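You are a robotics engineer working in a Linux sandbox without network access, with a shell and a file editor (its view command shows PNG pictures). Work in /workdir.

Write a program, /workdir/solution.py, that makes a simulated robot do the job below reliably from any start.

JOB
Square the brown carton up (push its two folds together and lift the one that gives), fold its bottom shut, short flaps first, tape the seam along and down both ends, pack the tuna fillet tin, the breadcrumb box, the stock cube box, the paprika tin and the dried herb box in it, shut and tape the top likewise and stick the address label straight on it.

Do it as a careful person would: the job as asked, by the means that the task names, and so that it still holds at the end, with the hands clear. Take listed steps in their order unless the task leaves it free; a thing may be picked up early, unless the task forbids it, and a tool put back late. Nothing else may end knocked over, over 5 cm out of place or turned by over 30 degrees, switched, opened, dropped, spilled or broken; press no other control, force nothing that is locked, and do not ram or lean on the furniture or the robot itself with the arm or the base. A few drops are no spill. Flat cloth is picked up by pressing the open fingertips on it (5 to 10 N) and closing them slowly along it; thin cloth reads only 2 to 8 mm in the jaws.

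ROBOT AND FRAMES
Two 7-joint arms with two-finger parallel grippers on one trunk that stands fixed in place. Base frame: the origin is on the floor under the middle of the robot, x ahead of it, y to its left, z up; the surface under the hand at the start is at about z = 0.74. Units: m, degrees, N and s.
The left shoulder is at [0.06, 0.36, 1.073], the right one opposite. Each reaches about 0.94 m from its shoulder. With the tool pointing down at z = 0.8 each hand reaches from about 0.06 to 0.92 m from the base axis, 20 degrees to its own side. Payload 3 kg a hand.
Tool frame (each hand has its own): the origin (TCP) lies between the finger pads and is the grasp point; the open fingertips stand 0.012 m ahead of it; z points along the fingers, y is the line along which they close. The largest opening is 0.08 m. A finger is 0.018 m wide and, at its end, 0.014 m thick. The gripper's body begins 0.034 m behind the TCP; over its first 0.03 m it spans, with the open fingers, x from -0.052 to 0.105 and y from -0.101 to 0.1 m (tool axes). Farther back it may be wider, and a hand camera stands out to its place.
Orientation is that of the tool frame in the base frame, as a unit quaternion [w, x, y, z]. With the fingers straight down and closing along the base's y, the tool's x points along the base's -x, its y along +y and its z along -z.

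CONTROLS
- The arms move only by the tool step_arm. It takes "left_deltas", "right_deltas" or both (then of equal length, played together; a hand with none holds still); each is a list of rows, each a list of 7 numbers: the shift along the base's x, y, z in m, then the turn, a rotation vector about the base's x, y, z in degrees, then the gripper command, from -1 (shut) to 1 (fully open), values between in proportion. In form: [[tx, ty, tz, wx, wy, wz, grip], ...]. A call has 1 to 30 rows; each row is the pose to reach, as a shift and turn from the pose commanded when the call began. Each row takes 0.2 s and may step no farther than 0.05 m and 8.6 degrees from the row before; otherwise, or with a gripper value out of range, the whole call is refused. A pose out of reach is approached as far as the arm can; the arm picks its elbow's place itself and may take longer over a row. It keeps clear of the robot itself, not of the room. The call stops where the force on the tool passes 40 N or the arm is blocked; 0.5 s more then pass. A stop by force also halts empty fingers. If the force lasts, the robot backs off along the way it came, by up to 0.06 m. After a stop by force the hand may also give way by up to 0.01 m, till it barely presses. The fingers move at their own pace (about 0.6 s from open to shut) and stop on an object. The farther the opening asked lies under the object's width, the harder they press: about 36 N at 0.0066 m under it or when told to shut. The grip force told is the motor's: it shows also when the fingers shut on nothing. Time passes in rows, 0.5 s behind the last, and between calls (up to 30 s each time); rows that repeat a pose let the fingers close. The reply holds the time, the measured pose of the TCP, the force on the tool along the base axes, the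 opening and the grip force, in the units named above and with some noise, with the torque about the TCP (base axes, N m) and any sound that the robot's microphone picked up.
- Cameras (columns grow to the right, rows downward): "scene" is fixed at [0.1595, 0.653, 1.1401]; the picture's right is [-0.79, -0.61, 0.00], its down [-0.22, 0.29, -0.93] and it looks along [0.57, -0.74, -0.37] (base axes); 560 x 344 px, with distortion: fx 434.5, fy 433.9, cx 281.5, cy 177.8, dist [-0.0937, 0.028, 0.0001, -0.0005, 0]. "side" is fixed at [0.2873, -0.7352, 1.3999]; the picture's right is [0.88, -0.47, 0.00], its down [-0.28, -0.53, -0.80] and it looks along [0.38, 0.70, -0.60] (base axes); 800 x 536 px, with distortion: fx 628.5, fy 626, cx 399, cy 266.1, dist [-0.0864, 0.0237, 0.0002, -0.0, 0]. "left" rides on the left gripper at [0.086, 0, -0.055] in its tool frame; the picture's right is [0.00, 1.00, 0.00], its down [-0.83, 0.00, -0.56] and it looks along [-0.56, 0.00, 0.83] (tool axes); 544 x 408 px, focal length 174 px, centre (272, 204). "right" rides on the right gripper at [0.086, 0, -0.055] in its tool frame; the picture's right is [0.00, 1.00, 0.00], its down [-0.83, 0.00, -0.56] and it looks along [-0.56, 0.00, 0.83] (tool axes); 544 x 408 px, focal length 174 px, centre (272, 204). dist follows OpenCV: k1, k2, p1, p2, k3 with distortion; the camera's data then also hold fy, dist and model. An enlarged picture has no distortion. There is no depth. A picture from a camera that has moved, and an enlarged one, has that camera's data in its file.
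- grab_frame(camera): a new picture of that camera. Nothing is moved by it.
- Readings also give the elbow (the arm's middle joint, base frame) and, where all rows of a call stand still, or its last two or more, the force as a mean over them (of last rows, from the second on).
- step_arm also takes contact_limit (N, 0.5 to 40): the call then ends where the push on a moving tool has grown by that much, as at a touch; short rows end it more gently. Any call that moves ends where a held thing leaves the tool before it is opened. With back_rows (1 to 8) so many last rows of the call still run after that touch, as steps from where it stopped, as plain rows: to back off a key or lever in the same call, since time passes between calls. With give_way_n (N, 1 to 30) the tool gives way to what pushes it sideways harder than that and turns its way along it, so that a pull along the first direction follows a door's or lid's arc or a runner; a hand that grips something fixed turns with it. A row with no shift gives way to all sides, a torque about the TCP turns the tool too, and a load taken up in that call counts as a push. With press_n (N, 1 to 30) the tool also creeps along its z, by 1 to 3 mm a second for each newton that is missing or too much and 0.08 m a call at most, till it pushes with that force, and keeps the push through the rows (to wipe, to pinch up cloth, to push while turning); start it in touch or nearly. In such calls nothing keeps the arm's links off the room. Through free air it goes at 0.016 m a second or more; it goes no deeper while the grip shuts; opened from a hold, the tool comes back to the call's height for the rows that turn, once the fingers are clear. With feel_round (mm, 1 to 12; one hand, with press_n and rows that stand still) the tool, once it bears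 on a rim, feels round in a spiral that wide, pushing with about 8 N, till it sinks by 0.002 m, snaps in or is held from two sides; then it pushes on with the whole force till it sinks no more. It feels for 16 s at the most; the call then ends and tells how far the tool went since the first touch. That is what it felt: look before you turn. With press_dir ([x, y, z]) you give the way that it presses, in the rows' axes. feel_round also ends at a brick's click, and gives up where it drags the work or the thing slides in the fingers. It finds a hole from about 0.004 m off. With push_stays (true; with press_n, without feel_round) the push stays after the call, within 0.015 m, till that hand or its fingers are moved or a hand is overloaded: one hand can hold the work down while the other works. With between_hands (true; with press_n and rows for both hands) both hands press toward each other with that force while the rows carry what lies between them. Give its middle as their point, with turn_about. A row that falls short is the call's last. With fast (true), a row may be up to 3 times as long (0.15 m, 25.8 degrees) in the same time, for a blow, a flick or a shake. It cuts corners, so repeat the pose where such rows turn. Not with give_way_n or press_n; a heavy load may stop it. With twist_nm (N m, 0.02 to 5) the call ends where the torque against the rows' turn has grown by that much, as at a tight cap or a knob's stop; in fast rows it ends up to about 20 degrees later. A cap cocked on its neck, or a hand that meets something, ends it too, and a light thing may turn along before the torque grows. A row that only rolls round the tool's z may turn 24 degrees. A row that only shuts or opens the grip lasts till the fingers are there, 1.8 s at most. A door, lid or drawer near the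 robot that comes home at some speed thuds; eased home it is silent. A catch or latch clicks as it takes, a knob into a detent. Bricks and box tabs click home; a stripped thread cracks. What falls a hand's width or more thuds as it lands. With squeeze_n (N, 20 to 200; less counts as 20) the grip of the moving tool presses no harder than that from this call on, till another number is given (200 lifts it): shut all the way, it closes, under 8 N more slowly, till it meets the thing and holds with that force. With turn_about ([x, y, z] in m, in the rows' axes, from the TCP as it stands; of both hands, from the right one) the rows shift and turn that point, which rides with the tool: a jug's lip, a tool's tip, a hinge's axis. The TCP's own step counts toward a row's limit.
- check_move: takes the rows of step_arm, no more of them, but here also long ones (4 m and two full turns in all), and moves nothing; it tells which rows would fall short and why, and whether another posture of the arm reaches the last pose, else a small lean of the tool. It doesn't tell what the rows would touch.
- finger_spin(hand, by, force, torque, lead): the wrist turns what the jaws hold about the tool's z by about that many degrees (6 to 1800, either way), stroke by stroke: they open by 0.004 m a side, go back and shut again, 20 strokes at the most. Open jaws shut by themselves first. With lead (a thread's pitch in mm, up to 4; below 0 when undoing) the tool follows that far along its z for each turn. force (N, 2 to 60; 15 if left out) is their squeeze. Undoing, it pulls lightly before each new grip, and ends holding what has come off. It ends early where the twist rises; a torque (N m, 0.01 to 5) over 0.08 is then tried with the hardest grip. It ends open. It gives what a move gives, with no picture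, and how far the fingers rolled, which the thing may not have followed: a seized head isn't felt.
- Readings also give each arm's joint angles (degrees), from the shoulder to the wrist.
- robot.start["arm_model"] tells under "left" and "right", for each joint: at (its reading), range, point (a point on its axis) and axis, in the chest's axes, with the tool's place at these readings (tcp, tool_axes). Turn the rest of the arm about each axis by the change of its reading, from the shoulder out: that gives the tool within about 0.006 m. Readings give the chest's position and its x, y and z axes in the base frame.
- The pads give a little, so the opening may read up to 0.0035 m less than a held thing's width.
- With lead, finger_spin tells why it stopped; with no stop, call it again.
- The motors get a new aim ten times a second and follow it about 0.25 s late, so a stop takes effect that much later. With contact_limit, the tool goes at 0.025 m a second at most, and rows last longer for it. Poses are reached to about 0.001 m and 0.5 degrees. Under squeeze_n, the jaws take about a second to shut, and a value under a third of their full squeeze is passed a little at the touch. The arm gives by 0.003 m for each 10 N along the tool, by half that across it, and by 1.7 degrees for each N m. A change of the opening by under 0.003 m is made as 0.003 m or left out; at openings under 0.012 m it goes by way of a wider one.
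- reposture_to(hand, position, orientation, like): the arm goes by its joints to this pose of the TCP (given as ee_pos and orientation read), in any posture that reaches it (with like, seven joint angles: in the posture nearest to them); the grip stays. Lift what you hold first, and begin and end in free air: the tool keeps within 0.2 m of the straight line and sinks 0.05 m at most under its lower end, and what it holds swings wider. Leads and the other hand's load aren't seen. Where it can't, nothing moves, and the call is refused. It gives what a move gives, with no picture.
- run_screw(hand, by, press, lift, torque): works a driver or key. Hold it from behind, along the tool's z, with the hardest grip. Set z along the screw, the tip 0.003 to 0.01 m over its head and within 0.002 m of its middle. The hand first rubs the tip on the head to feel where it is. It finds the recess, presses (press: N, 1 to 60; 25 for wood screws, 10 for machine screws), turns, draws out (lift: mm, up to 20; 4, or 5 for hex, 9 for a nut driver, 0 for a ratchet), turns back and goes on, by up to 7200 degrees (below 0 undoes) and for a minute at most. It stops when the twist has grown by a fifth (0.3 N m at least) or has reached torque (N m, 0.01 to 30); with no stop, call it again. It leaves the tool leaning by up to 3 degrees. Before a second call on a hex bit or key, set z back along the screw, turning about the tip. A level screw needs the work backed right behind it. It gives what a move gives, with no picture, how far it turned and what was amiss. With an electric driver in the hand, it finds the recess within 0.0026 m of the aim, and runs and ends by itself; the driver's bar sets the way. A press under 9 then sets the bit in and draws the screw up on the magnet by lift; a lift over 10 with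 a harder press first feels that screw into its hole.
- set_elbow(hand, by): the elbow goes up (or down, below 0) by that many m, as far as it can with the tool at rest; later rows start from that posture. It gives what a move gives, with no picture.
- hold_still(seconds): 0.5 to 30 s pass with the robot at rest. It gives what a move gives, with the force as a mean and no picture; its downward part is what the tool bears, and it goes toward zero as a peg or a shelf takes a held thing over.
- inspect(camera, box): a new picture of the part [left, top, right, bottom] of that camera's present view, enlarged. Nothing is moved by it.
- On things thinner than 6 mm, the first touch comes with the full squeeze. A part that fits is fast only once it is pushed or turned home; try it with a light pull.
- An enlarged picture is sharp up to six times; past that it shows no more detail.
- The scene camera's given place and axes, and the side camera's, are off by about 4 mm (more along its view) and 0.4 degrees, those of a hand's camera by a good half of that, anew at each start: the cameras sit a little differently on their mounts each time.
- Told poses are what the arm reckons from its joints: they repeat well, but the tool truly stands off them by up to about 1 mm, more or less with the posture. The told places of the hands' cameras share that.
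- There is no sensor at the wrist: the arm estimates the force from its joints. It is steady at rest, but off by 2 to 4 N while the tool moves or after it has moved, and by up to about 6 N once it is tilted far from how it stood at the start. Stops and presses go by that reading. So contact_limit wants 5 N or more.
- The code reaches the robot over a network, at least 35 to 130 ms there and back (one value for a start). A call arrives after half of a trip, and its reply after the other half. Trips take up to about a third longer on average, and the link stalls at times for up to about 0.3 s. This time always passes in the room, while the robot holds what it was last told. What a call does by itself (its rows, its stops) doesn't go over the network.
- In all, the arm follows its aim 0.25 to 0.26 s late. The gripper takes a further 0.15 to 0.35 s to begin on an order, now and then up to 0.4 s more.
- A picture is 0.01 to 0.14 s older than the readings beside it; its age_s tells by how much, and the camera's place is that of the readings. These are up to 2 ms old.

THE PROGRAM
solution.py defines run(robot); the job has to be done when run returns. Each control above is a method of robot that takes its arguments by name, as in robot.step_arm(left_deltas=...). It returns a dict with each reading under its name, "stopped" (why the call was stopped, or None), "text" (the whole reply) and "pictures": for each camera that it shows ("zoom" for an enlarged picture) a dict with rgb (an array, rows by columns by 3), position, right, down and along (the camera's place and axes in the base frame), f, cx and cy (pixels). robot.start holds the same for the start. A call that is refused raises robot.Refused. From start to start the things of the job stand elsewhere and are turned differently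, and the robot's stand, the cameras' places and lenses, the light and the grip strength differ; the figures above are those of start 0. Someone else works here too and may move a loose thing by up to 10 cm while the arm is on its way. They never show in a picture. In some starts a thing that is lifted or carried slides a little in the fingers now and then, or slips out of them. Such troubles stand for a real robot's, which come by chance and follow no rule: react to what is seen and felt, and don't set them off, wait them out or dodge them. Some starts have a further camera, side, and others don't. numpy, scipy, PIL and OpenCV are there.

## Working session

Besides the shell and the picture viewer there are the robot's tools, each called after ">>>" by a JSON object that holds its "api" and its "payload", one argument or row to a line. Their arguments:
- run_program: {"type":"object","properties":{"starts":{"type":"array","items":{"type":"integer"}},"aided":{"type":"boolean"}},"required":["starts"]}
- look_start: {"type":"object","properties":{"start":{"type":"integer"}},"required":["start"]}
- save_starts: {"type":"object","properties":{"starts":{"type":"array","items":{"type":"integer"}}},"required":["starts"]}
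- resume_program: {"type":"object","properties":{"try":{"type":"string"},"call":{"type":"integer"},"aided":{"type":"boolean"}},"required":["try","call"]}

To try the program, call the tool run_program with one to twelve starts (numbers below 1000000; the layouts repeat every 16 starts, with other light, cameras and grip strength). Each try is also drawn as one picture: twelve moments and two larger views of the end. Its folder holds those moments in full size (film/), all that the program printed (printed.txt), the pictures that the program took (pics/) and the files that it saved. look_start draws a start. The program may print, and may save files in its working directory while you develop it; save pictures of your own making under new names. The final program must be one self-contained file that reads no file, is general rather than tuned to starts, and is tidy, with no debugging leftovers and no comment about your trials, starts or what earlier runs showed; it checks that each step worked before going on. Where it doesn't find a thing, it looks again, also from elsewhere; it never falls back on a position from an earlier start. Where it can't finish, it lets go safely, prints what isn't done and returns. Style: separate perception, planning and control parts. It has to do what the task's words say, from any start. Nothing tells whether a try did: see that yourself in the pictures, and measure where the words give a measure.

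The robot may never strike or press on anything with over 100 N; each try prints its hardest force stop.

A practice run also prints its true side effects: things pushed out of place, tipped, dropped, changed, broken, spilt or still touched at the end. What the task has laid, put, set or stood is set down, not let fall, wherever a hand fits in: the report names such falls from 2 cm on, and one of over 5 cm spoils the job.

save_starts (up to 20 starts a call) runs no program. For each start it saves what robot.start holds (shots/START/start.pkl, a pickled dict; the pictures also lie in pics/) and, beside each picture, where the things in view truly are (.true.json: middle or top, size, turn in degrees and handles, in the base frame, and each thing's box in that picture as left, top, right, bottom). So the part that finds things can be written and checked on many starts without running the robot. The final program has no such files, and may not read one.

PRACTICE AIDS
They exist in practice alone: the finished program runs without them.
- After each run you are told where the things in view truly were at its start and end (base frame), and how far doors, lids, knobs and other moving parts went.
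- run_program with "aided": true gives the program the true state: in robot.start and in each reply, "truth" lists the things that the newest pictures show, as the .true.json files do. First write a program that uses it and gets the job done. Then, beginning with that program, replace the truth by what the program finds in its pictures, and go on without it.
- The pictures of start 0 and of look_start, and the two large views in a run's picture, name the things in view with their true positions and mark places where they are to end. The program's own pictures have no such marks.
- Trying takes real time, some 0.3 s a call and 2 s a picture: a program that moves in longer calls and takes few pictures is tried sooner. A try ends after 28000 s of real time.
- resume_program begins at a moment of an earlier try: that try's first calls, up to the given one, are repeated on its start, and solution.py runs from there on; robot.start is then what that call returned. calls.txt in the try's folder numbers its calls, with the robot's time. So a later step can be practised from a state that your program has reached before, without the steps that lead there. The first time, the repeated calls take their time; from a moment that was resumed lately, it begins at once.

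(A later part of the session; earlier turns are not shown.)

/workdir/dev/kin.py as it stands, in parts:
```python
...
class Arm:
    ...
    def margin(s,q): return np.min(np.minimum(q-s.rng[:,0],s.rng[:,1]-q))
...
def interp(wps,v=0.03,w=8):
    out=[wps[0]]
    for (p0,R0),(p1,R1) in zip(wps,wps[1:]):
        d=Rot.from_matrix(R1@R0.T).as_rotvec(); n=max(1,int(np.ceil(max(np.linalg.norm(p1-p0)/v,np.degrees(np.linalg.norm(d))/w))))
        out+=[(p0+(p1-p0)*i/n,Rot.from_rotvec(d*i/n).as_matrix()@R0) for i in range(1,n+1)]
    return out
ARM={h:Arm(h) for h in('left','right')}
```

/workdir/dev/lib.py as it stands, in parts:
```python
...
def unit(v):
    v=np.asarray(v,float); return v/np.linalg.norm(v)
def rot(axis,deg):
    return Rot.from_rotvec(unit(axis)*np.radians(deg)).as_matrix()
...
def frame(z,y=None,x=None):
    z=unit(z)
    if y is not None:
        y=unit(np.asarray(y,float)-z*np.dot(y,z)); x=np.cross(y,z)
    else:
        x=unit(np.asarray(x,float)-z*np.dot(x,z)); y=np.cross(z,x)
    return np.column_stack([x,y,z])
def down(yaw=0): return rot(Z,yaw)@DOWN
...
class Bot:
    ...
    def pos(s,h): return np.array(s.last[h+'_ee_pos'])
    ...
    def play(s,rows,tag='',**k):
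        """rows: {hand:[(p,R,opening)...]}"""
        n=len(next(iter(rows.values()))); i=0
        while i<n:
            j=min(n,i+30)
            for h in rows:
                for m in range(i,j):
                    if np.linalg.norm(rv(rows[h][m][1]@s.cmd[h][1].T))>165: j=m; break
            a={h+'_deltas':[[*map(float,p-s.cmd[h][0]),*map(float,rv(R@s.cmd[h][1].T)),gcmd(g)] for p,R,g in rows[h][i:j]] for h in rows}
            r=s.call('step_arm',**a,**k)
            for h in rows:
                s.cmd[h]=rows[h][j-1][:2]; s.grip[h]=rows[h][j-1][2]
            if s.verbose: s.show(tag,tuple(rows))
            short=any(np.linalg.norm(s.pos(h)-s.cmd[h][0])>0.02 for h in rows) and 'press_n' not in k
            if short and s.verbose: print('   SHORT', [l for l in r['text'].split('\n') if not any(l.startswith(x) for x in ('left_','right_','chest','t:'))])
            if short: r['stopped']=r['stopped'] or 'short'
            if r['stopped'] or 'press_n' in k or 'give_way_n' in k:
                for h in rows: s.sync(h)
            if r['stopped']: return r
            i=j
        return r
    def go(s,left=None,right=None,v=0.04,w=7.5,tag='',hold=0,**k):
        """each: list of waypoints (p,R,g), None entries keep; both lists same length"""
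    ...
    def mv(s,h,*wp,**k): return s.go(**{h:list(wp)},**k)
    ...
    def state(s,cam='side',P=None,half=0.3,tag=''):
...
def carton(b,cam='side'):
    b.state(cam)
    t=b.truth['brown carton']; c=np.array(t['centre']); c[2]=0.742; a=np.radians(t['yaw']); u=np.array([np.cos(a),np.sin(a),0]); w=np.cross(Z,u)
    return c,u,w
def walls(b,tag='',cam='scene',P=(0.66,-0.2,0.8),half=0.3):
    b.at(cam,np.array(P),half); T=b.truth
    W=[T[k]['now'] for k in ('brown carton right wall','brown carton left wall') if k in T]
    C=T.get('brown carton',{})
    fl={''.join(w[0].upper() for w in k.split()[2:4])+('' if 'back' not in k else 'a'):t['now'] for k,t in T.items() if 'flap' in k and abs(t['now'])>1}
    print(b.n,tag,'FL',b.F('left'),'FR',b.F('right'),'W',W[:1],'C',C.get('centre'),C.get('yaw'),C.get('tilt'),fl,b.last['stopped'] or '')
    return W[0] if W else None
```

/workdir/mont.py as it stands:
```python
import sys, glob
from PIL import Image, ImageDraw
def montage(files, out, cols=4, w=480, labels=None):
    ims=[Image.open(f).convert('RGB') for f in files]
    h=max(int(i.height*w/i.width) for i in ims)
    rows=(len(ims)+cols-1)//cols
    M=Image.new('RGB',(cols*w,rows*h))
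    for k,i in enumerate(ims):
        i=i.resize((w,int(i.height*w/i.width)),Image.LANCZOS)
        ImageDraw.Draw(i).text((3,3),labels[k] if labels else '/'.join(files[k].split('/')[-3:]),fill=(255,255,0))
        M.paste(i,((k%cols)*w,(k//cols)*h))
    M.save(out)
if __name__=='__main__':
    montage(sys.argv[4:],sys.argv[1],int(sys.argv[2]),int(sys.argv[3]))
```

>>> {"api": "resume_program", "payload": {
  "try": "015_start0",
  "call": 6,
  "aided": true
}}

```text
start 0: the program ran to its end; ended at 64 s after 44 calls; force stops 0; side effects: none; picture: runs/019_start0/film.png
truly, at the start (base frame, m): brown carton middle [0.739, -0.123, 0.744], turned -105.0 degrees; tuna fillet tin middle [0.571, 0.208, 0.753], turned 135.0 degrees; brown carton inside top [0.701, -0.113, 0.82], turned -105.0 degrees; breadcrumb box middle [0.733, 0.211, 0.756], turned 93.0 degrees; stock cube box middle [0.557, 0.097, 0.752], turned -92.0 degrees; paprika tin middle [0.637, 0.083, 0.755], turned -93.0 degrees; dried herb box middle [0.75, 0.07, 0.753], turned -89.0 degrees; address label middle [0.843, 0.168, 0.815], turned -107.0 degrees; brown carton back bottom flap middle [0.621, -0.247, 0.753], turned to 0.0 degrees (shut 90.0, open 0.0); brown carton right bottom flap middle [0.616, -0.282, 0.746], turned to -0.0 degrees (shut 90.0, open 0.0); brown carton front bottom flap middle [0.658, -0.102, 0.744], turned to 0.0 degrees (shut 90.0, open 0.0); slim hot pepper tuna can middle [0.605, 0.363, 0.768], turned -65.0 degrees; brown carton left bottom flap middle [0.671, -0.069, 0.75], turned to 0.0 degrees (shut 90.0, open 0.0); brown carton back wall middle [0.702, -0.268, 0.753], turned to 178.0 degrees (shut 90.0, open 0.0); brown carton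 right wall middle [0.693, -0.302, 0.746], turned to 2.0 degrees (shut 90.0, open 0.0); slim sweet corn tuna can middle [0.605, 0.445, 0.768], turned -125.0 degrees
truly, at the end (base frame, m): brown carton middle [0.632, -0.241, 0.744], turned -91.0 degrees; tuna fillet tin middle [0.571, 0.208, 0.753], turned 135.0 degrees; brown carton inside top [0.593, -0.24, 0.82], turned -91.0 degrees; breadcrumb box middle [0.733, 0.211, 0.756], turned 93.0 degrees; stock cube box middle [0.557, 0.097, 0.752], turned -92.0 degrees; paprika tin middle [0.637, 0.083, 0.755], turned -93.0 degrees; dried herb box middle [0.75, 0.07, 0.753], turned -89.0 degrees; address label middle [0.843, 0.168, 0.815], turned -107.0 degrees; brown carton right wall middle [0.63, -0.374, 0.817], turned to 73.7 degrees (shut 90.0, open 0.0); brown carton right bottom flap middle [0.55, -0.372, 0.817], turned to -0.0 degrees (shut 90.0, open 0.0); brown carton right top flap middle [0.71, -0.375, 0.817], turned to -0.0 degrees (shut 90.0, open 0.0); red tape gun middle [0.737, -0.535, 0.769], turned 0.0 degrees; brown carton back wall middle [0.632, -0.283, 0.891], turned to 106.3 degrees (shut 90.0, open 0.0); red plug middle [0.576, -0.675, 0.746], turned -90.0 degrees; brown carton back bottom flap middle [0.548, -0.281, 0.891], turned to 0.0 degrees (shut 90.0, open 0.0); brown carton back top flap middle [0.715, -0.284, 0.891], turned to 0.0 degrees (shut 90.0, open 0.0)
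truly, parts that move: brown carton back bottom flap turns from 90 (shut) to 0 (open) degrees: 0 at the start, 0 to 0 on the way, 0 at the end; brown carton right bottom flap turns from 90 (shut) to 0 (open) degrees: -0 at the start, -0 to -0 on the way, -0 at the end; brown carton front bottom flap turns from 90 (shut) to 0 (open) degrees: 0 at the start, 0 to 0.1 on the way, 0.1 at the end; brown carton left bottom flap turns from 90 (shut) to 0 (open) degrees: 0 at the start, 0 to 0 on the way, 0 at the end; brown carton back wall turns from 90 (shut) to 0 (open) degrees: 178 at the start, 47.8 to 178 on the way, 106.3 at the end; brown carton right wall turns from 90 (shut) to 0 (open) degrees: 2 at the start, 2 to 132.2 on the way, 73.7 at the end; brown carton left wall turns from 90 (shut) to 0 (open) degrees: 2 at the start, 2 to 86.8 on the way, 85.7 at the end; brown carton back top flap turns from 90 (shut) to 0 (open) degrees: 0 at the start, 0 to 0 on the way, 0 at the end
    STATE  BaBoF=0 BaTF=0 BaW=178 C[0.632, -0.128, 0.744] yaw-91.0 tilt0 FBoF=0.1 FTF=0 LW=2 RBoF=-0 RW=2
5 pushed FL [-2.  30.6  6.3] FR [ -1.6 -28.3  -1.1] W [2.6] C [0.635, -0.129, 0.744] -91.0 0 {} 
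7 20 FL [-2.2 31.   7. ] FR [ -1.5 -27.2   6.6] W [22.4] C [0.636, -0.13, 0.744] -91.0 0 {} 
9 24 FL [-0.2  8.3 -1.5] FR [-0.2 -6.8  0.9] W [24.7] C [0.633, -0.132, 0.745] -91.0 1 {} 
11 48 FL [-0.7  8.6 -1.2] FR [ 0.7 -5.1  1.5] W [49.5] C [0.633, -0.17, 0.745] -91.0 1 {} 
13 66 FL [-0.2  7.3 -1.6] FR [-0.2 -3.3  2.4] W [68.5] C [0.632, -0.21, 0.746] -91.0 1 {} 
15 78 FL [-1.9 10.1 -0.7] FR [-0.8 -6.2  4.5] W [79.7] C [0.633, -0.24, 0.747] -91.0 2 {} 
17 84 FL [ 0.2 13.  -0.9] FR [-0.3 -6.9  9.9] W [86.8] C [0.633, -0.258, 0.748] -91.0 2 {} 
19 left off FL [-1.2 -1.3  0.5] FR [-0.6 -3.2 12.5] W [85.7] C [0.632, -0.258, 0.744] -91.0 0 {} 
21 left away FL [-1.2  0.1  0.8] FR [-0.7 -3.1 12.7] W [85.8] C [0.632, -0.258, 0.744] -91.0 0 {} 
23 96 FL [-0.7  0.2 -0.5] FR [-1.1  0.2 15.5] W [97.1] C [0.632, -0.258, 0.744] -91.0 0 {} 
25 108 FL [-0.8  0.2 -0.5] FR [-1.9  3.  13.4] W [109.4] C [0.632, -0.258, 0.744] -91.0 0 {} 
27 120 FL [-0.4  0.6 -0.1] FR [ 1.  -1.3  0.5] W [120.1] C [0.633, -0.25, 0.744] -91.0 0 {} 
29 132 FL [-0.5  1.3  0. ] FR [-1.8 -1.4  0.7] W [132.2] C [0.633, -0.249, 0.744] -91.0 0 {} 
32 108 FL [-0.2  1.5  0. ] FR [-1.4  0.7 -0.9] W [105.1] C [0.632, -0.242, 0.744] -91.0 0 {} 
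34 96 FL [0.  1.8 0.2] FR [ 0.3  2.4 -0.6] W [92.4] C [0.632, -0.241, 0.744] -91.0 0 {} 
36 84 FL [-0.3  2.1  0.3] FR [ 0.   1.9 -1. ] W [78.7] C [0.632, -0.241, 0.744] -91.0 0 {} 
38 66 FL [-0.8  1.5  0.5] FR [-0.2  1.  -0.3] W [73.7] C [0.632, -0.241, 0.744] -91.0 0 {} 
40 48 FL [-0.8  1.2  0.5] FR [-1.   1.1  1.9] W [73.7] C [0.632, -0.241, 0.744] -91.0 0 {} 
42 released FL [-0.7  1.2  0.6] FR [ 0.3  1.2 -1.8] W [73.7] C [0.632, -0.241, 0.744] -91.0 0 {} 
44 10s FL [-0.8  1.1  0.7] FR [ 0.4  1.2 -1.8] W [73.7] C [0.632, -0.241, 0.744] -91.0 0 {}
```

```bash
cd /workdir
cat > dev/steps.py <<'E'
from lib import *
MAT=0.742
def slide(b,c,u,goal,h='right'):
    """goal = where the front wall's centre is to be, carton along -y"""
    yaw=np.degrees(np.arctan2(u[1],u[0]))+90
    m=c+u*0.075
    b.mv(h,(m+Z*0.06,down(yaw),0.08),(m+Z*0.027,))
    b.mv(h,(None,),press_n=6,hold=8)
    b.mv(h,(np.array([goal[0],goal[1]-0.075,b.pos(h)[2]]),down(0.06*-yaw)),press_n=6,v=0.01,w=2)
    b.mv(h,(b.pos(h)+Z*0.1,))
def edge_tool(u,side,tilt,cam=1):
    z=-Z*np.cos(np.radians(tilt))-side*u*np.sin(np.radians(tilt))
    return frame(z,x=side*u*cam)
def edge_tcp(edge,R,cam=1): return edge-R@np.array([-0.009*cam,0,0.012])
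def square(b,c,u,w,top=152,log=lambda t:None):
    RL=edge_tool(u,-1,7); RR=edge_tool(u,1,20,-1)
    pl=edge_tcp(c-u*0.11+Z*0.004,RL); pr=edge_tcp(c+u*0.26+Z*0.0075,RR,-1)
    b.go([(pl-u*0.012+Z*0.12,RL,0.04),(pl-u*0.012+Z*0.01,)],[(pr+u*0.015+Z*0.12,RR,0.04),(pr+u*0.015+Z*0.01,)])
    k=0.016
    b.go([(pl-u*0.012,),(pl,),(pl+u*k,)],[(pr+u*0.015,),(pr,),(pr-u*k,)],v=0.004,hold=2); log('pushed')
    d=lambda th: u*np.cos(np.radians(th))+Z*np.sin(np.radians(th))
    p0=pr-0.15*d(2)
    b.go([(pl+u*k,)],[(p0+0.15*d(th)-u*k,) for th in (4,6,8,10,13,16,20)],v=0.003); log(20)
    def both(th,kl=0.004,kr=0.004,ax=0.0):
        sh=0.15*(np.cos(np.radians(20))-np.cos(np.radians(th)))
        t=np.interp(th,[50,84],[7,26]); R=edge_tool(u,-1,t)
        return (edge_tcp(c+u*(sh-0.11+kl)+Z*(0.0045+0.018*np.sin(np.radians(t))),R),R),(p0+(0.15-ax)*d(th)+u*(sh-kr),)
    W=[both(t) for t in range(24,67,6)]+[both(t,0.002,0.002,0.002) for t in(72,78)]+[both(84,0.002,0.002,0.005)]
    b.go([x[0] for x in W],[x[1] for x in W],v=0.01,hold=1); log(84)
    pl=b.cmd['left'][0]
    b.mv('left',(pl-u*0.012+Z*0.003,),(pl-u*0.05+Z*0.1,),(pl-u*0.3+Z*0.28,down(0))); log('left away')
    H=both(84,kr=0,ax=0)[1][0]-0.15*d(84)
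    def over(A,ax):
        b.mv('right',*[(H+(0.15-np.interp(t,[100,125],ax))*d(t),) for t in A],v=0.015,hold=1); log(A[-1])
    over(list(range(90,top-3,6))+[top],[0.005,0.007])
    over(list(range(top-6,77,-6)),[-0.003,0.005])
    b.mv('right',(b.pos('right')+u*0.03+Z*0.05,)); log('released')
E
cat > solution.py <<'E'
import sys; sys.path.insert(0,'/workdir/dev')
from steps import *
def run(robot):
    b=Bot(robot); b.verbose=False
    c,u,w=carton(b,'side')
    slide(b,c,u,(0.655,-0.13))
    c,u,w=carton(b,'scene')
    square(b,c,u,w,152,lambda t: walls(b,t))
    b.state('scene')
E
cd dev && python3 - <<'E'
from kin import *
np.set_printoptions(precision=0)
A=ARM['right']
for p in (45,60,75):
  for dy in (0,0.1):
    R=rot(Y,-p)@down(90); P=np.array([0.555,-0.24+dy,0.90])
    path=interp([(A.p0,A.R0),(P+Z*0.05,R),(P,R),(np.array([0.68,-0.22,1.0]),down(90)),(np.array([0.65,-0.25,0.97]),down(0))])
    o=A.path(path); print(p,dy,max(e for q,e in o)*1000,min(A.margin(q) for q,e in o),min(o,key=lambda x:A.margin(x[0]))[0])
E
```

```text
45 0 1.334012493911411e-05 22.134510368920587 [   2.    8.    9.  138. -142.   14.   59.]
45 0.1 4.930477492252866e-07 30.675962321355826 [ 15.  -2.   9. 143. -44.  27.  15.]
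60 0 7.692319848405825e-06 9.289765875819853 [   5.    7.   10.  145. -155.   34.   75.]
60 0.1 5.121715632583695e-07 27.63888734392168 [  14.   11.   14.  140. -136.   37.   65.]
75 0 5.136400160036607e-06 5.693179582118773 [   7.    9.   12.  152. -158.   57.   81.]
75 0.1 7.652353659012163e-07 21.07853655421951 [  16.   14.   16.  145. -143.   59.   74.]
```

>>> {"api": "run_program", "payload": {
  "starts": [0],
  "aided": true
}}

```text
start 0: the program ran to its end; ended at 40 s after 22 calls; force stops 2, the hardest at 54 N; side effects: none; picture: runs/020_start0/film.png
truly, at the start (base frame, m): brown carton middle [0.739, -0.123, 0.744], turned -105.0 degrees; tuna fillet tin middle [0.571, 0.208, 0.753], turned 135.0 degrees; brown carton inside top [0.701, -0.113, 0.82], turned -105.0 degrees; breadcrumb box middle [0.733, 0.211, 0.756], turned 93.0 degrees; stock cube box middle [0.557, 0.097, 0.752], turned -92.0 degrees; paprika tin middle [0.637, 0.083, 0.755], turned -93.0 degrees; dried herb box middle [0.75, 0.07, 0.753], turned -89.0 degrees; address label middle [0.843, 0.168, 0.815], turned -107.0 degrees; brown carton back bottom flap middle [0.621, -0.247, 0.753], turned to 0.0 degrees (shut 90.0, open 0.0); brown carton right bottom flap middle [0.616, -0.282, 0.746], turned to -0.0 degrees (shut 90.0, open 0.0); brown carton front bottom flap middle [0.658, -0.102, 0.744], turned to 0.0 degrees (shut 90.0, open 0.0); slim hot pepper tuna can middle [0.605, 0.363, 0.768], turned -65.0 degrees; brown carton left bottom flap middle [0.671, -0.069, 0.75], turned to 0.0 degrees (shut 90.0, open 0.0); brown carton back wall middle [0.702, -0.268, 0.753], turned to 178.0 degrees (shut 90.0, open 0.0); brown carton right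 wall middle [0.693, -0.302, 0.746], turned to 2.0 degrees (shut 90.0, open 0.0); slim sweet corn tuna can middle [0.605, 0.445, 0.768], turned -125.0 degrees
truly, at the end (base frame, m): brown carton middle [0.666, -0.225, 0.744], turned -94.0 degrees; tuna fillet tin middle [0.571, 0.208, 0.753], turned 135.0 degrees; brown carton inside top [0.626, -0.222, 0.82], turned -94.0 degrees; breadcrumb box middle [0.733, 0.211, 0.756], turned 93.0 degrees; stock cube box middle [0.557, 0.097, 0.752], turned -92.0 degrees; paprika tin middle [0.637, 0.083, 0.755], turned -93.0 degrees; dried herb box middle [0.75, 0.07, 0.753], turned -89.0 degrees; address label middle [0.843, 0.168, 0.815], turned -107.0 degrees; brown carton right wall middle [0.656, -0.349, 0.819], turned to 80.6 degrees (shut 90.0, open 0.0); brown carton right bottom flap middle [0.577, -0.343, 0.819], turned to -0.0 degrees (shut 90.0, open 0.0); brown carton right top flap middle [0.736, -0.355, 0.819], turned to -0.0 degrees (shut 90.0, open 0.0); brown carton back wall middle [0.664, -0.249, 0.895], turned to 99.4 degrees (shut 90.0, open 0.0); brown carton back bottom flap middle [0.58, -0.243, 0.895], turned to 0.0 degrees (shut 90.0, open 0.0); brown carton back top flap middle [0.747, -0.256, 0.895], turned to 0.0 degrees (shut 90.0, open 0.0); red tape gun middle [0.737, -0.535, 0.769], turned 0.0 degrees; brown carton front bottom flap middle [0.582, -0.219, 0.744], turned to 0.8 degrees (shut 90.0, open 0.0)
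truly, parts that move: brown carton back bottom flap turns from 90 (shut) to 0 (open) degrees: 0 at the start, 0 to 0 on the way, 0 at the end; brown carton right bottom flap turns from 90 (shut) to 0 (open) degrees: -0 at the start, -0 to -0 on the way, -0 at the end; brown carton front bottom flap turns from 90 (shut) to 0 (open) degrees: 0 at the start, 0 to 0.8 on the way, 0.8 at the end; brown carton left bottom flap turns from 90 (shut) to 0 (open) degrees: 0 at the start, 0 to 0 on the way, 0 at the end; brown carton back wall turns from 90 (shut) to 0 (open) degrees: 178 at the start, 45 to 178 on the way, 99.4 at the end; brown carton right wall turns from 90 (shut) to 0 (open) degrees: 2 at the start, 2 to 135 on the way, 80.6 at the end; brown carton back top flap turns from 90 (shut) to 0 (open) degrees: 0 at the start, 0 to 0 on the way, 0 at the end; brown carton left wall turns from 90 (shut) to 0 (open) degrees: 2 at the start, 2 to 85.7 on the way, 85.7 at the end
    STATE  BaBoF=0 BaW=178 C[0.739, -0.123, 0.744] yaw-105.0 tilt0 FBoF=0 LBoF=0 RBoF=-0 RW=2
    STATE  BaBoF=0 BaTF=0 BaW=178 C[0.669, -0.127, 0.744] yaw-94.0 tilt0 FBoF=0.1 FTF=0 LW=2 RBoF=-0 RW=2
9 pushed FL [-1.5 -0.4 -0.4] FR [0.6 1.5 1.7] W [2.0] C [0.669, -0.127, 0.744] -94.0 0 {} stopped in row 5 (right hand): the force on the tool passed its limit at 40 N (the readings are from after the stop); the commanded pose is now the measured one
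11 20 FL [ 0.7 28.8  5.1] FR [ -1.4 -23.3   5.6] W [21.5] C [0.673, -0.128, 0.744] -94.0 0 {} 
13 84 FL [ 0.  13.1  0.1] FR [-1.9 -7.8 10.6] W [85.7] C [0.663, -0.255, 0.748] -94.0 2 {} 
15 left away FL [ 0.5  2.2 -1.2] FR [-1.5 -3.6 12.3] W [85.0] C [0.662, -0.254, 0.744] -94.0 0 {} 
17 152 FL [-1.1  1.1  0. ] FR [0.5 1.5 1.8] W [135.0] C [0.667, -0.233, 0.744] -94.0 0 {} stopped in row 17 (right hand): the force on the tool passed its limit at 54 N (the readings are from after the stop); the commanded pose is now the measured one
19 80 FL [ 0.   0.6 -1.1] FR [ 0.7  2.5 -1.1] W [80.6] C [0.666, -0.225, 0.744] -94.0 0 {} 
21 released FL [-0.5  1.4 -0.8] FR [-0.2  1.2 -0.6] W [80.6] C [0.666, -0.225, 0.744] -94.0 0 {} 
    STATE  BaBoF=0 BaTF=0 BaW=99.4 C[0.666, -0.225, 0.744] yaw-94.0 tilt0 FBoF=0.8 RBoF=-0 RTF=-0 RW=80.6 red tape gun[0.737, -0.535, 0.769] yaw0.0 tilt0
```

```bash
cd /workdir
cat >> dev/steps.py <<'E'
def hinges(b,cam='scene',P=(0.66,-0.2,0.85),half=0.3,tag=''):
    b.at(cam,np.array(P),half); T=b.truth; C=T.get('brown carton',{})
    o={''.join(w[0].upper()+(w[1] if w in('back','bottom') else '') for w in k.split()[2:4]):t['now'] for k,t in T.items() if k.startswith('brown carton') and 'now' in t}
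    print(b.n,tag,'FL',b.F('left'),'FR',b.F('right'),'C',C.get('centre'),C.get('yaw'),C.get('tilt'),' '.join(f'{k}={v:g}' for k,v in sorted(o.items()) if abs(v)>0.5),(b.last['stopped'] or '')[:90])
    return T
def stand(b,c,u,w,goal,log=lambda t:None):
    """c front wall centre on mat"""
    hinge=c+u*0.012-w*0.0455+Z*0.153
    def tool(p): return frame(w*np.sin(np.radians(p))-Z*np.cos(np.radians(p)),x=u)
    R=tool(60); P=hinge-R[:,2]*0.063; n=w*0.5+Z*0.866
    b.mv('right',(P-R[:,2]*0.08+Z*0.06,R,0.08),(P-R[:,2]*0.05-n*0.015,),(P-n*0.015,))
    b.mv('right',(P-n*0.01,None,0.03),(P,None,0.0),v=0.003,hold=3); log('pinched')
    # turn about the far lower edge, which slides toward the robot
    far=c+u*0.012+w*0.1205
    W=[]
    for a in range(10,91,10):
        Q=rot(-u,a); p=np.interp(a,[0,30,90],[60,60,0])
        H=far-w*0.2*a/90+Z*0.012*min(1,a/20)+Q@(hinge-far); R=tool(p)
        W.append((H-R[:,2]*0.063,R))
    b.mv('right',*W[:4]); log(40)
    b.mv('right',*W[4:],hold=1); log(90)
    R=down(0); P=np.array([goal[0],goal[1]-0.076,MAT+0.241-0.012])
    b.mv('right',(P+Z*0.025,R),hold=1); log('turned')
    b.mv('right',(P,),v=0.005,hold=1); log('down')
    b.mv('right',(None,None,0.04),hold=3); b.mv('right',(P+Z*0.06,)); log('let go')
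E
cat > solution.py <<'E'
import sys; sys.path.insert(0,'/workdir/dev')
from steps import *
def run(robot):
    b=Bot(robot); b.verbose=False
    c,u,w=carton(b,'scene')
    stand(b,c,u,w,(0.65,-0.17),lambda t: hinges(b,tag=t))
    b.state('side')
E
```

```text
(no output)
```

>>> {"api": "resume_program", "payload": {
  "try": "020_start0",
  "call": 22,
  "aided": true
}}

```text
start 0: the program ran to its end; ended at 57 s after 16 calls; force stops 2, the hardest at 54 N; side effects: none; picture: runs/021_start0/film.png
truly, at the start (base frame, m): brown carton middle [0.739, -0.123, 0.744], turned -105.0 degrees; tuna fillet tin middle [0.571, 0.208, 0.753], turned 135.0 degrees; brown carton inside top [0.701, -0.113, 0.82], turned -105.0 degrees; breadcrumb box middle [0.733, 0.211, 0.756], turned 93.0 degrees; stock cube box middle [0.557, 0.097, 0.752], turned -92.0 degrees; paprika tin middle [0.637, 0.083, 0.755], turned -93.0 degrees; dried herb box middle [0.75, 0.07, 0.753], turned -89.0 degrees; address label middle [0.843, 0.168, 0.815], turned -107.0 degrees; brown carton back bottom flap middle [0.621, -0.247, 0.753], turned to 0.0 degrees (shut 90.0, open 0.0); brown carton right bottom flap middle [0.616, -0.282, 0.746], turned to -0.0 degrees (shut 90.0, open 0.0); brown carton front bottom flap middle [0.658, -0.102, 0.744], turned to 0.0 degrees (shut 90.0, open 0.0); slim hot pepper tuna can middle [0.605, 0.363, 0.768], turned -65.0 degrees; brown carton left bottom flap middle [0.671, -0.069, 0.75], turned to 0.0 degrees (shut 90.0, open 0.0); brown carton back wall middle [0.702, -0.268, 0.753], turned to 178.0 degrees (shut 90.0, open 0.0); brown carton right wall middle [0.693, -0.302, 0.746], turned to 2.0 degrees (shut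 90.0, open 0.0); slim sweet corn tuna can middle [0.605, 0.445, 0.768], turned -125.0 degrees
truly, at the end (base frame, m): brown carton middle [0.666, -0.225, 0.744], turned -94.0 degrees; tuna fillet tin middle [0.571, 0.208, 0.753], turned 135.0 degrees; brown carton inside top [0.626, -0.222, 0.82], turned -94.0 degrees; breadcrumb box middle [0.733, 0.211, 0.756], turned 93.0 degrees; stock cube box middle [0.557, 0.097, 0.752], turned -92.0 degrees; paprika tin middle [0.637, 0.083, 0.755], turned -93.0 degrees; dried herb box middle [0.75, 0.07, 0.753], turned -89.0 degrees; address label middle [0.843, 0.168, 0.815], turned -107.0 degrees; brown carton back wall middle [0.664, -0.249, 0.895], turned to 99.4 degrees (shut 90.0, open 0.0); brown carton back bottom flap middle [0.58, -0.243, 0.895], turned to 0.0 degrees (shut 90.0, open 0.0); brown carton back top flap middle [0.747, -0.256, 0.895], turned to 0.0 degrees (shut 90.0, open 0.0); brown carton right wall middle [0.656, -0.349, 0.819], turned to 80.6 degrees (shut 90.0, open 0.0); brown carton right bottom flap middle [0.577, -0.343, 0.819], turned to -0.0 degrees (shut 90.0, open 0.0); brown carton left wall middle [0.673, -0.126, 0.82], turned to 80.6 degrees (shut 90.0, open 0.0); brown carton right top flap middle [0.736, -0.355, 0.819], turned to -0.0 degrees (shut 90.0, open 0.0); brown carton left bottom flap middle [0.593, -0.12, 0.82], turned to 0.0 degrees (shut 90.0, open 0.0)
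truly, parts that move: brown carton back bottom flap turns from 90 (shut) to 0 (open) degrees: 0 at the start, 0 to 0 on the way, 0 at the end; brown carton right bottom flap turns from 90 (shut) to 0 (open) degrees: -0 at the start, -0 to -0 on the way, -0 at the end; brown carton front bottom flap turns from 90 (shut) to 0 (open) degrees: 0 at the start, 0 to 0.8 on the way, 0.8 at the end; brown carton left bottom flap turns from 90 (shut) to 0 (open) degrees: 0 at the start, 0 to 0 on the way, 0 at the end; brown carton back wall turns from 90 (shut) to 0 (open) degrees: 178 at the start, 45 to 178 on the way, 99.4 at the end; brown carton right wall turns from 90 (shut) to 0 (open) degrees: 2 at the start, 2 to 135 on the way, 80.6 at the end; brown carton back top flap turns from 90 (shut) to 0 (open) degrees: 0 at the start, 0 to 0 on the way, 0 at the end; brown carton left wall turns from 90 (shut) to 0 (open) degrees: 2 at the start, 2 to 85.7 on the way, 80.6 at the end
    STATE  BaBoF=0 BaTF=0 BaW=99.4 C[0.666, -0.225, 0.744] yaw-94.0 tilt0 FBoF=0.8 RBoF=-0 RTF=-0 RW=80.6 red tape gun[0.737, -0.535, 0.769] yaw0.0 tilt0
4 pinched FL [-0.5  0.6  0.5] FR [0.3 2.4 1. ] C [0.666, -0.225, 0.744] -94.0 0 BaW=99.4 FBo=0.8 LW=80.6 RW=80.6 short
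6 40 FL [ 0.4  1.  -0.8] FR [ 1.   2.9 -0.5] C [0.666, -0.225, 0.744] -94.0 0 BaW=99.4 FBo=0.8 LW=80.6 RW=80.6 short
8 90 FL [-0.4  0.5  0.9] FR [-0.9 -0.3 -2.2] C [0.666, -0.225, 0.744] -94.0 0 BaW=99.4 FBo=0.8 LW=80.6 RW=80.6 short
10 turned FL [-0.6  0.3  0. ] FR [-0.2  1.9 -2.2] C [0.666, -0.225, 0.744] -94.0 0 BaW=99.4 FBo=0.8 LW=80.6 RW=80.6 short
12 down FL [-0.6  0.2 -0.3] FR [-2.   1.3 -0.7] C [0.666, -0.225, 0.744] -94.0 0 BaW=99.4 LW=80.6 RW=80.6 
15 let go FL [ 0.2 -0.6 -0.5] FR [ 0.1  0.9 -0.9] C [0.666, -0.225, 0.744] -94.0 0 BaW=99.4 LW=80.6 RW=80.6 
    STATE  BaBoF=0 BaTF=0 BaW=99.4 C[0.666, -0.225, 0.744] yaw-94.0 tilt0 LBoF=0 LW=80.6 RBoF=-0 RTF=-0 RW=80.6
```

```bash
cd /workdir && python3 - <<'E'
s=open('/workdir/dev/steps.py').read()
s=s.replace("""    b.mv('right',(P-R[:,2]*0.08+Z*0.06,R,0.08),(P""","""    b.mv('right',(P+Z*0.15,down(0),0.08),(P+Z*0.14,down(80)),(P-R[:,2]*0.08+Z*0.06,R,0.08),(P""")
open('/workdir/dev/steps.py','w').write(s)
s=open('/workdir/dev/lib.py').read()
s=s.replace("if short and s.verbose: print('   SHORT', [l for l in r['text'].split('\\n') if not any(l.startswith(x) for x in ('left_','right_','chest','t:'))])","if short and not r['stopped']: print('   SHORT',s.n,[l[:200] for l in r['text'].split('\\n') if 'reach' in l],[s.last[h+'_joint angles'] for h in rows])")
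open('/workdir/dev/lib.py','w').write(s)
E
```

```text
(no output)
```

>>> {"api": "resume_program", "payload": {
  "try": "020_start0",
  "call": 22,
  "aided": true
}}

```text
start 0: the program ran to its end; ended at 66 s after 17 calls; force stops 0; side effects: none; picture: runs/022_start0/film.png
truly, at the start (base frame, m): brown carton middle [0.739, -0.123, 0.744], turned -105.0 degrees; tuna fillet tin middle [0.571, 0.208, 0.753], turned 135.0 degrees; brown carton inside top [0.701, -0.113, 0.82], turned -105.0 degrees; breadcrumb box middle [0.733, 0.211, 0.756], turned 93.0 degrees; stock cube box middle [0.557, 0.097, 0.752], turned -92.0 degrees; paprika tin middle [0.637, 0.083, 0.755], turned -93.0 degrees; dried herb box middle [0.75, 0.07, 0.753], turned -89.0 degrees; address label middle [0.843, 0.168, 0.815], turned -107.0 degrees; brown carton back bottom flap middle [0.621, -0.247, 0.753], turned to 0.0 degrees (shut 90.0, open 0.0); brown carton right bottom flap middle [0.616, -0.282, 0.746], turned to -0.0 degrees (shut 90.0, open 0.0); brown carton front bottom flap middle [0.658, -0.102, 0.744], turned to 0.0 degrees (shut 90.0, open 0.0); slim hot pepper tuna can middle [0.605, 0.363, 0.768], turned -65.0 degrees; brown carton left bottom flap middle [0.671, -0.069, 0.75], turned to 0.0 degrees (shut 90.0, open 0.0); brown carton back wall middle [0.702, -0.268, 0.753], turned to 178.0 degrees (shut 90.0, open 0.0); brown carton right wall middle [0.693, -0.302, 0.746], turned to 2.0 degrees (shut 90.0, open 0.0); slim sweet corn tuna can middle [0.605, 0.445, 0.768], turned -125.0 degrees
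truly, at the end (base frame, m): brown carton middle [0.67, -0.096, 0.863], turned -180.0 degrees; tuna fillet tin middle [0.571, 0.208, 0.753], turned 135.0 degrees; brown carton inside top [0.67, -0.173, 0.903], turned -180.0 degrees; breadcrumb box middle [0.733, 0.211, 0.756], turned 93.0 degrees; stock cube box middle [0.557, 0.097, 0.752], turned -92.0 degrees; paprika tin middle [0.637, 0.083, 0.755], turned -93.0 degrees; dried herb box middle [0.75, 0.07, 0.753], turned -89.0 degrees; address label middle [0.843, 0.168, 0.815], turned -107.0 degrees; brown carton back bottom flap middle [0.64, -0.247, 0.947], turned to 0.2 degrees (shut 90.0, open 0.0); brown carton right bottom flap middle [0.543, -0.172, 0.943], turned to -0.0 degrees (shut 90.0, open 0.0); brown carton left bottom flap middle [0.767, -0.172, 0.943], turned to 0.0 degrees (shut 90.0, open 0.0); brown carton back wall middle [0.64, -0.247, 0.863], turned to 101.9 degrees (shut 90.0, open 0.0); brown carton front bottom flap middle [0.67, -0.097, 0.947], turned to 0.8 degrees (shut 90.0, open 0.0); brown carton right wall middle [0.543, -0.172, 0.863], turned to 78.1 degrees (shut 90.0, open 0.0); brown carton left wall middle [0.767, -0.172, 0.863], turned to 78.1 degrees (shut 90.0, open 0.0); brown carton back top flap middle [0.64, -0.247, 0.78], turned to -0.0 degrees (shut 90.0, open 0.0)
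truly, parts that move: brown carton back bottom flap turns from 90 (shut) to 0 (open) degrees: 0 at the start, -12.7 to 0.3 on the way, 0.2 at the end; brown carton right bottom flap turns from 90 (shut) to 0 (open) degrees: -0 at the start, -0 to -0 on the way, -0 at the end; brown carton front bottom flap turns from 90 (shut) to 0 (open) degrees: 0 at the start, 0 to 0.8 on the way, 0.8 at the end; brown carton left bottom flap turns from 90 (shut) to 0 (open) degrees: 0 at the start, 0 to 0 on the way, 0 at the end; brown carton back wall turns from 90 (shut) to 0 (open) degrees: 178 at the start, 99.4 to 178 on the way, 101.9 at the end; brown carton right wall turns from 90 (shut) to 0 (open) degrees: 2 at the start, 2 to 80.6 on the way, 78.1 at the end; brown carton right top flap turns from 90 (shut) to 0 (open) degrees: -0 at the start, -0 to -0 on the way, -0 at the end; brown carton back top flap turns from 90 (shut) to 0 (open) degrees: 0 at the start, 0 to 0.1 on the way, -0 at the end
    STATE  BaBoF=0 BaTF=0 BaW=99.4 C[0.666, -0.225, 0.744] yaw-94.0 tilt0 FBoF=0.8 FTF=0.1 RBoF=-0 RTF=-0 RW=80.6 red tape gun[0.737, -0.535, 0.769] yaw0.0 tilt0
5 pinched FL [ 0.1  1.1 -0.2] FR [-0.6  1.   1.6] C [0.668, -0.224, 0.748] -94.0 5 BaBo=-12.7 BaW=100.2 FBo=0.8 LW=79.8 RW=79.8 
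7 40 FL [-0.7  1.2  0.1] FR [-0.7  0.3 -3. ] C [0.617, -0.214, 0.825] -94.0 40 BaW=102.5 FBo=0.8 LW=77.5 RW=77.5 
9 90 FL [-1.2  0.5 -0.2] FR [-1.5 -0.9  2.5] C [0.593, -0.206, 0.864] -94.0 90 BaW=104.9 FBo=0.8 LW=75.1 RW=75.1 
11 turned FL [-0.3  1.   0. ] FR [ 1.1  1.8 -0.3] C [0.669, -0.098, 0.87] -180.0 88 BaBo=-1.6 BaW=102 FBo=0.8 LW=78 RW=78 
13 down FL [-0.8  1.   0.1] FR [-5.   0.2 25.5] C [0.67, -0.096, 0.864] -180.0 90 BaW=102 FBo=0.8 LW=78 RW=78 
16 let go FL [-0.2  1.   0.1] FR [0.1 1.2 0.1] C [0.67, -0.096, 0.863] -180.0 90 BaW=101.9 FBo=0.8 LW=78.1 RW=78.1 
    STATE  BaBoF=0.2 BaTF=-0 BaW=101.9 C[0.67, -0.096, 0.863] yaw-180.0 tilt90 FBoF=0.8 LBoF=0 LW=78.1 RBoF=-0 RW=78.1
```

```bash
cd /workdir && ls runs/022_start0/pics/*.png | tail -3; python3 mont.py v/a.png 2 640 $(ls runs/022_start0/pics/*.png | tail -7 | sed -n '1p;2p;5p;7p')
```

```text
runs/022_start0/pics/046_zoom.png
runs/022_start0/pics/050_zoom.png
runs/022_start0/pics/051_side.png
```

View /workdir/v/a.png

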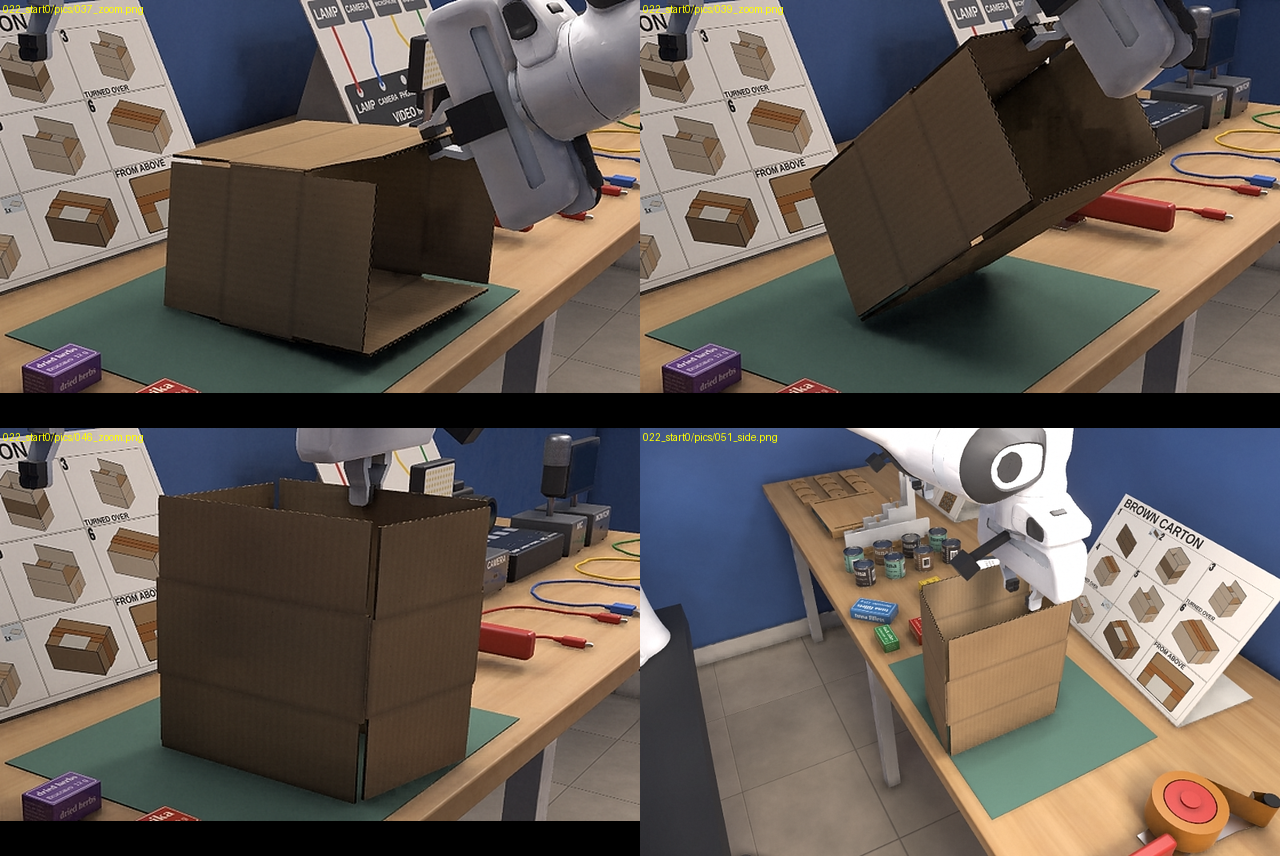

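```bash
cd /workdir && cat >> dev/steps.py <<'E'
def short_flap(b,h,H,n,side,top=125,log=lambda t:None):
    """H hinge middle (inner face), n inward, side = unit vector toward which the camera points"""
    R=frame(-Z,x=side-n*np.dot(side,n)); off=-R[:,0]*0.03
    def tip(beta,r):
        t=np.radians(beta); p=(n*np.sin(t)+Z*np.cos(t))*r+(-n*np.cos(t)+Z*np.sin(t))*0.0035
        return (H+off+p+Z*0.012+n*(-0.014 if beta<=90 else 0.014),)
    s=tip(0,0.066)[0]-n*0.015
    b.mv(h,(s+Z*0.06,R,0.0),(s,))
    b.mv(h,tip(0,0.066),tip(15,0.062),tip(30,0.058),v=0.01,hold=1); log(30)
    b.mv(h,tip(45,0.056),tip(60,0.055),v=0.01,hold=1); log(60)
    b.mv(h,tip(75,0.056),v=0.006,hold=1); log(75)
    b.mv(h,tip(90,0.058),v=0.006,hold=1); log(90)
    for t in range(105,top+1,10):
        b.mv(h,tip(t,0.03+(t-90)*0.0002),v=0.004,hold=1); log(t)
        if b.last['stopped']: break
    p=b.pos(h); b.mv(h,(p+Z*0.05+n*0.01,),(p+Z*0.14+n*0.01,)); log('up')
E
cat > solution.py <<'E'
import sys; sys.path.insert(0,'/workdir/dev')
from steps import *
def run(robot):
    b=Bot(robot); b.verbose=False
    n=unit([0.98,-0.2,0])
    b.mv('right',(b.pos('right')+Z*0.03,down(80)))
    short_flap(b,'right',np.array([0.543,-0.172,0.905])+n*0.00175,n,-Y,145,lambda t: hinges(b,tag=t))
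    b.state('side')
E
```

```text
(no output)
```

>>> {"api": "resume_program", "payload": {
  "try": "022_start0",
  "call": 39,
  "aided": true
}}

```text
start 0: the program ran to its end; ended at 82 s after 15 calls; force stops 2, the hardest at 43 N; side effects: none; picture: runs/023_start0/film.png
truly, at the start (base frame, m): brown carton middle [0.739, -0.123, 0.744], turned -105.0 degrees; tuna fillet tin middle [0.571, 0.208, 0.753], turned 135.0 degrees; brown carton inside top [0.701, -0.113, 0.82], turned -105.0 degrees; breadcrumb box middle [0.733, 0.211, 0.756], turned 93.0 degrees; stock cube box middle [0.557, 0.097, 0.752], turned -92.0 degrees; paprika tin middle [0.637, 0.083, 0.755], turned -93.0 degrees; dried herb box middle [0.75, 0.07, 0.753], turned -89.0 degrees; address label middle [0.843, 0.168, 0.815], turned -107.0 degrees; brown carton back bottom flap middle [0.621, -0.247, 0.753], turned to 0.0 degrees (shut 90.0, open 0.0); brown carton right bottom flap middle [0.616, -0.282, 0.746], turned to -0.0 degrees (shut 90.0, open 0.0); brown carton front bottom flap middle [0.658, -0.102, 0.744], turned to 0.0 degrees (shut 90.0, open 0.0); slim hot pepper tuna can middle [0.605, 0.363, 0.768], turned -65.0 degrees; brown carton left bottom flap middle [0.671, -0.069, 0.75], turned to 0.0 degrees (shut 90.0, open 0.0); brown carton back wall middle [0.702, -0.268, 0.753], turned to 178.0 degrees (shut 90.0, open 0.0); brown carton right wall middle [0.693, -0.302, 0.746], turned to 2.0 degrees (shut 90.0, open 0.0); slim sweet corn tuna can middle [0.605, 0.445, 0.768], turned -125.0 degrees
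truly, at the end (base frame, m): brown carton middle [0.752, -0.114, 0.863], turned 178.0 degrees; tuna fillet tin middle [0.571, 0.208, 0.753], turned 135.0 degrees; brown carton inside top [0.749, -0.19, 0.903], turned 178.0 degrees; breadcrumb box middle [0.733, 0.211, 0.756], turned 93.0 degrees; stock cube box middle [0.557, 0.097, 0.752], turned -92.0 degrees; paprika tin middle [0.637, 0.083, 0.755], turned -93.0 degrees; dried herb box middle [0.75, 0.07, 0.753], turned -89.0 degrees; address label middle [0.843, 0.168, 0.815], turned -107.0 degrees; brown carton right bottom flap middle [0.624, -0.185, 0.943], turned to 8.4 degrees (shut 90.0, open 0.0); brown carton front bottom flap middle [0.752, -0.114, 0.947], turned to 0.8 degrees (shut 90.0, open 0.0); brown carton back bottom flap middle [0.709, -0.262, 0.947], turned to -1.3 degrees (shut 90.0, open 0.0); brown carton right wall middle [0.619, -0.184, 0.863], turned to 75.5 degrees (shut 90.0, open 0.0); brown carton back wall middle [0.709, -0.261, 0.863], turned to 104.5 degrees (shut 90.0, open 0.0); brown carton left bottom flap middle [0.842, -0.192, 0.943], turned to -0.0 degrees (shut 90.0, open 0.0); brown carton right top flap middle [0.619, -0.183, 0.784], turned to -0.0 degrees (shut 90.0, open 0.0); brown carton left wall middle [0.842, -0.192, 0.863], turned to 75.5 degrees (shut 90.0, open 0.0)
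truly, parts that move: brown carton back bottom flap turns from 90 (shut) to 0 (open) degrees: 0 at the start, -12.7 to 0.3 on the way, -1.3 at the end; brown carton right bottom flap turns from 90 (shut) to 0 (open) degrees: -0 at the start, -0 to 13.9 on the way, 8.4 at the end; brown carton front bottom flap turns from 90 (shut) to 0 (open) degrees: 0 at the start, 0 to 0.8 on the way, 0.8 at the end; brown carton left bottom flap turns from 90 (shut) to 0 (open) degrees: 0 at the start, 0 to 0 on the way, -0 at the end; brown carton back wall turns from 90 (shut) to 0 (open) degrees: 178 at the start, 99.4 to 178 on the way, 104.5 at the end; brown carton right wall turns from 90 (shut) to 0 (open) degrees: 2 at the start, 2 to 80.6 on the way, 75.5 at the end; brown carton right top flap turns from 90 (shut) to 0 (open) degrees: -0 at the start, -0 to -0 on the way, -0 at the end; brown carton back top flap turns from 90 (shut) to 0 (open) degrees: 0 at the start, -1.6 to 0.1 on the way, -1.6 at the end
4 30 FL [-0.3  1.4 -0.5] FR [-1.5  0.3 -0.1] C [0.704, -0.103, 0.863] 180.0 90 BaW=104.2 FBo=0.8 FT=1.1 RBo=1.9 RW=75.8 
6 60 FL [ 0.8  1.  -0.7] FR [-0.2  1.9  0.6] C [0.732, -0.11, 0.863] 179.0 90 BaT=-0.8 BaW=105.5 FBo=0.8 FT=1.3 RBo=1 RW=74.5 
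8 75 FL [ 0.8  1.  -0.8] FR [-3.   0.6 19.9] C [0.732, -0.108, 0.863] 179.0 90 BaT=-0.7 BaW=104 FBo=0.8 FT=2.2 RBo=7.3 RW=76 
10 90 FL [-0.2  1.1  0.2] FR [-1.9 -0.5  6.3] C [0.752, -0.113, 0.863] 178.0 90 BaBo=-1.5 BaT=-1.2 BaW=104.8 FBo=0.8 FT=1.5 RBo=4.6 RW=75.2 stopped in row 4 (right hand): the force on the tool passed its limit at 40 N (the reading
12 105 FL [-0.6  0.8 -0.9] FR [ 0.1 -1.   7.8] C [0.747, -0.111, 0.868] 178.0 89 BaBo=-1.3 BaT=-1.6 BaW=104.5 FBo=0.8 FT=2.4 RBo=13.9 RW=75.5 stopped in row 9 (right hand): the force on the tool passed its limit at 43 N (the reading
14 up FL [-0.5  1.  -0.3] FR [-0.3  1.3 -1.3] C [0.752, -0.114, 0.863] 178.0 90 BaBo=-1.3 BaW=104.5 FBo=0.8 LW=75.5 RBo=8.4 RW=75.5 
    STATE  BaBoF=-1.3 BaW=104.5 C[0.752, -0.114, 0.863] yaw178.0 tilt90 FBoF=0.8 LBoF=-0 LW=75.5 RBoF=8.4 RTF=-0 RW=75.5
```

```bash
cd /workdir
python3 - <<'E'
s=open('/workdir/dev/steps.py').read()
s=s[:s.index('def short_flap')]+'''def short_flap(b,h,H,n,side,top=125,log=lambda t:None):
    """H hinge middle (inner face), n inward, side = unit vector toward which the camera points"""
    R=frame(-Z,x=side-n*np.dot(side,n)); off=-R[:,0]*0.025
    def tip(beta):
        t=np.radians(beta); r=0.075 if beta<=90 else 0.061
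        p=(n*np.sin(t)+Z*np.cos(t))*r+(-n*np.cos(t)+Z*np.sin(t))*0.0035
        return (H+off+p+Z*(0.012-np.interp(beta,[15,35],[0.0025,0]))+n*(0 if beta<=90 else 0.014),)
    s=tip(0)[0]
    b.mv(h,(s+Z*0.04,R,0.0),(s+Z*0.008,),hold=2)
    b.mv(h,(s,),v=0.003,hold=1); log(0)
    for T in ((5,10,15),(22,30),(40,50,60),(68,75),(83,90),(98,105),(112,120),(125,130)):
        b.mv(h,*[tip(t) for t in T],v=0.006,hold=1); log(T[-1])
        if b.last['stopped'] or T[-1]>=top: break
    p=b.pos(h); b.mv(h,(p+Z*0.05+n*0.02,),(p+Z*0.14+n*0.02,)); log('up')
'''
open('/workdir/dev/steps.py','w').write(s)
E
```

```text
(no output)
```

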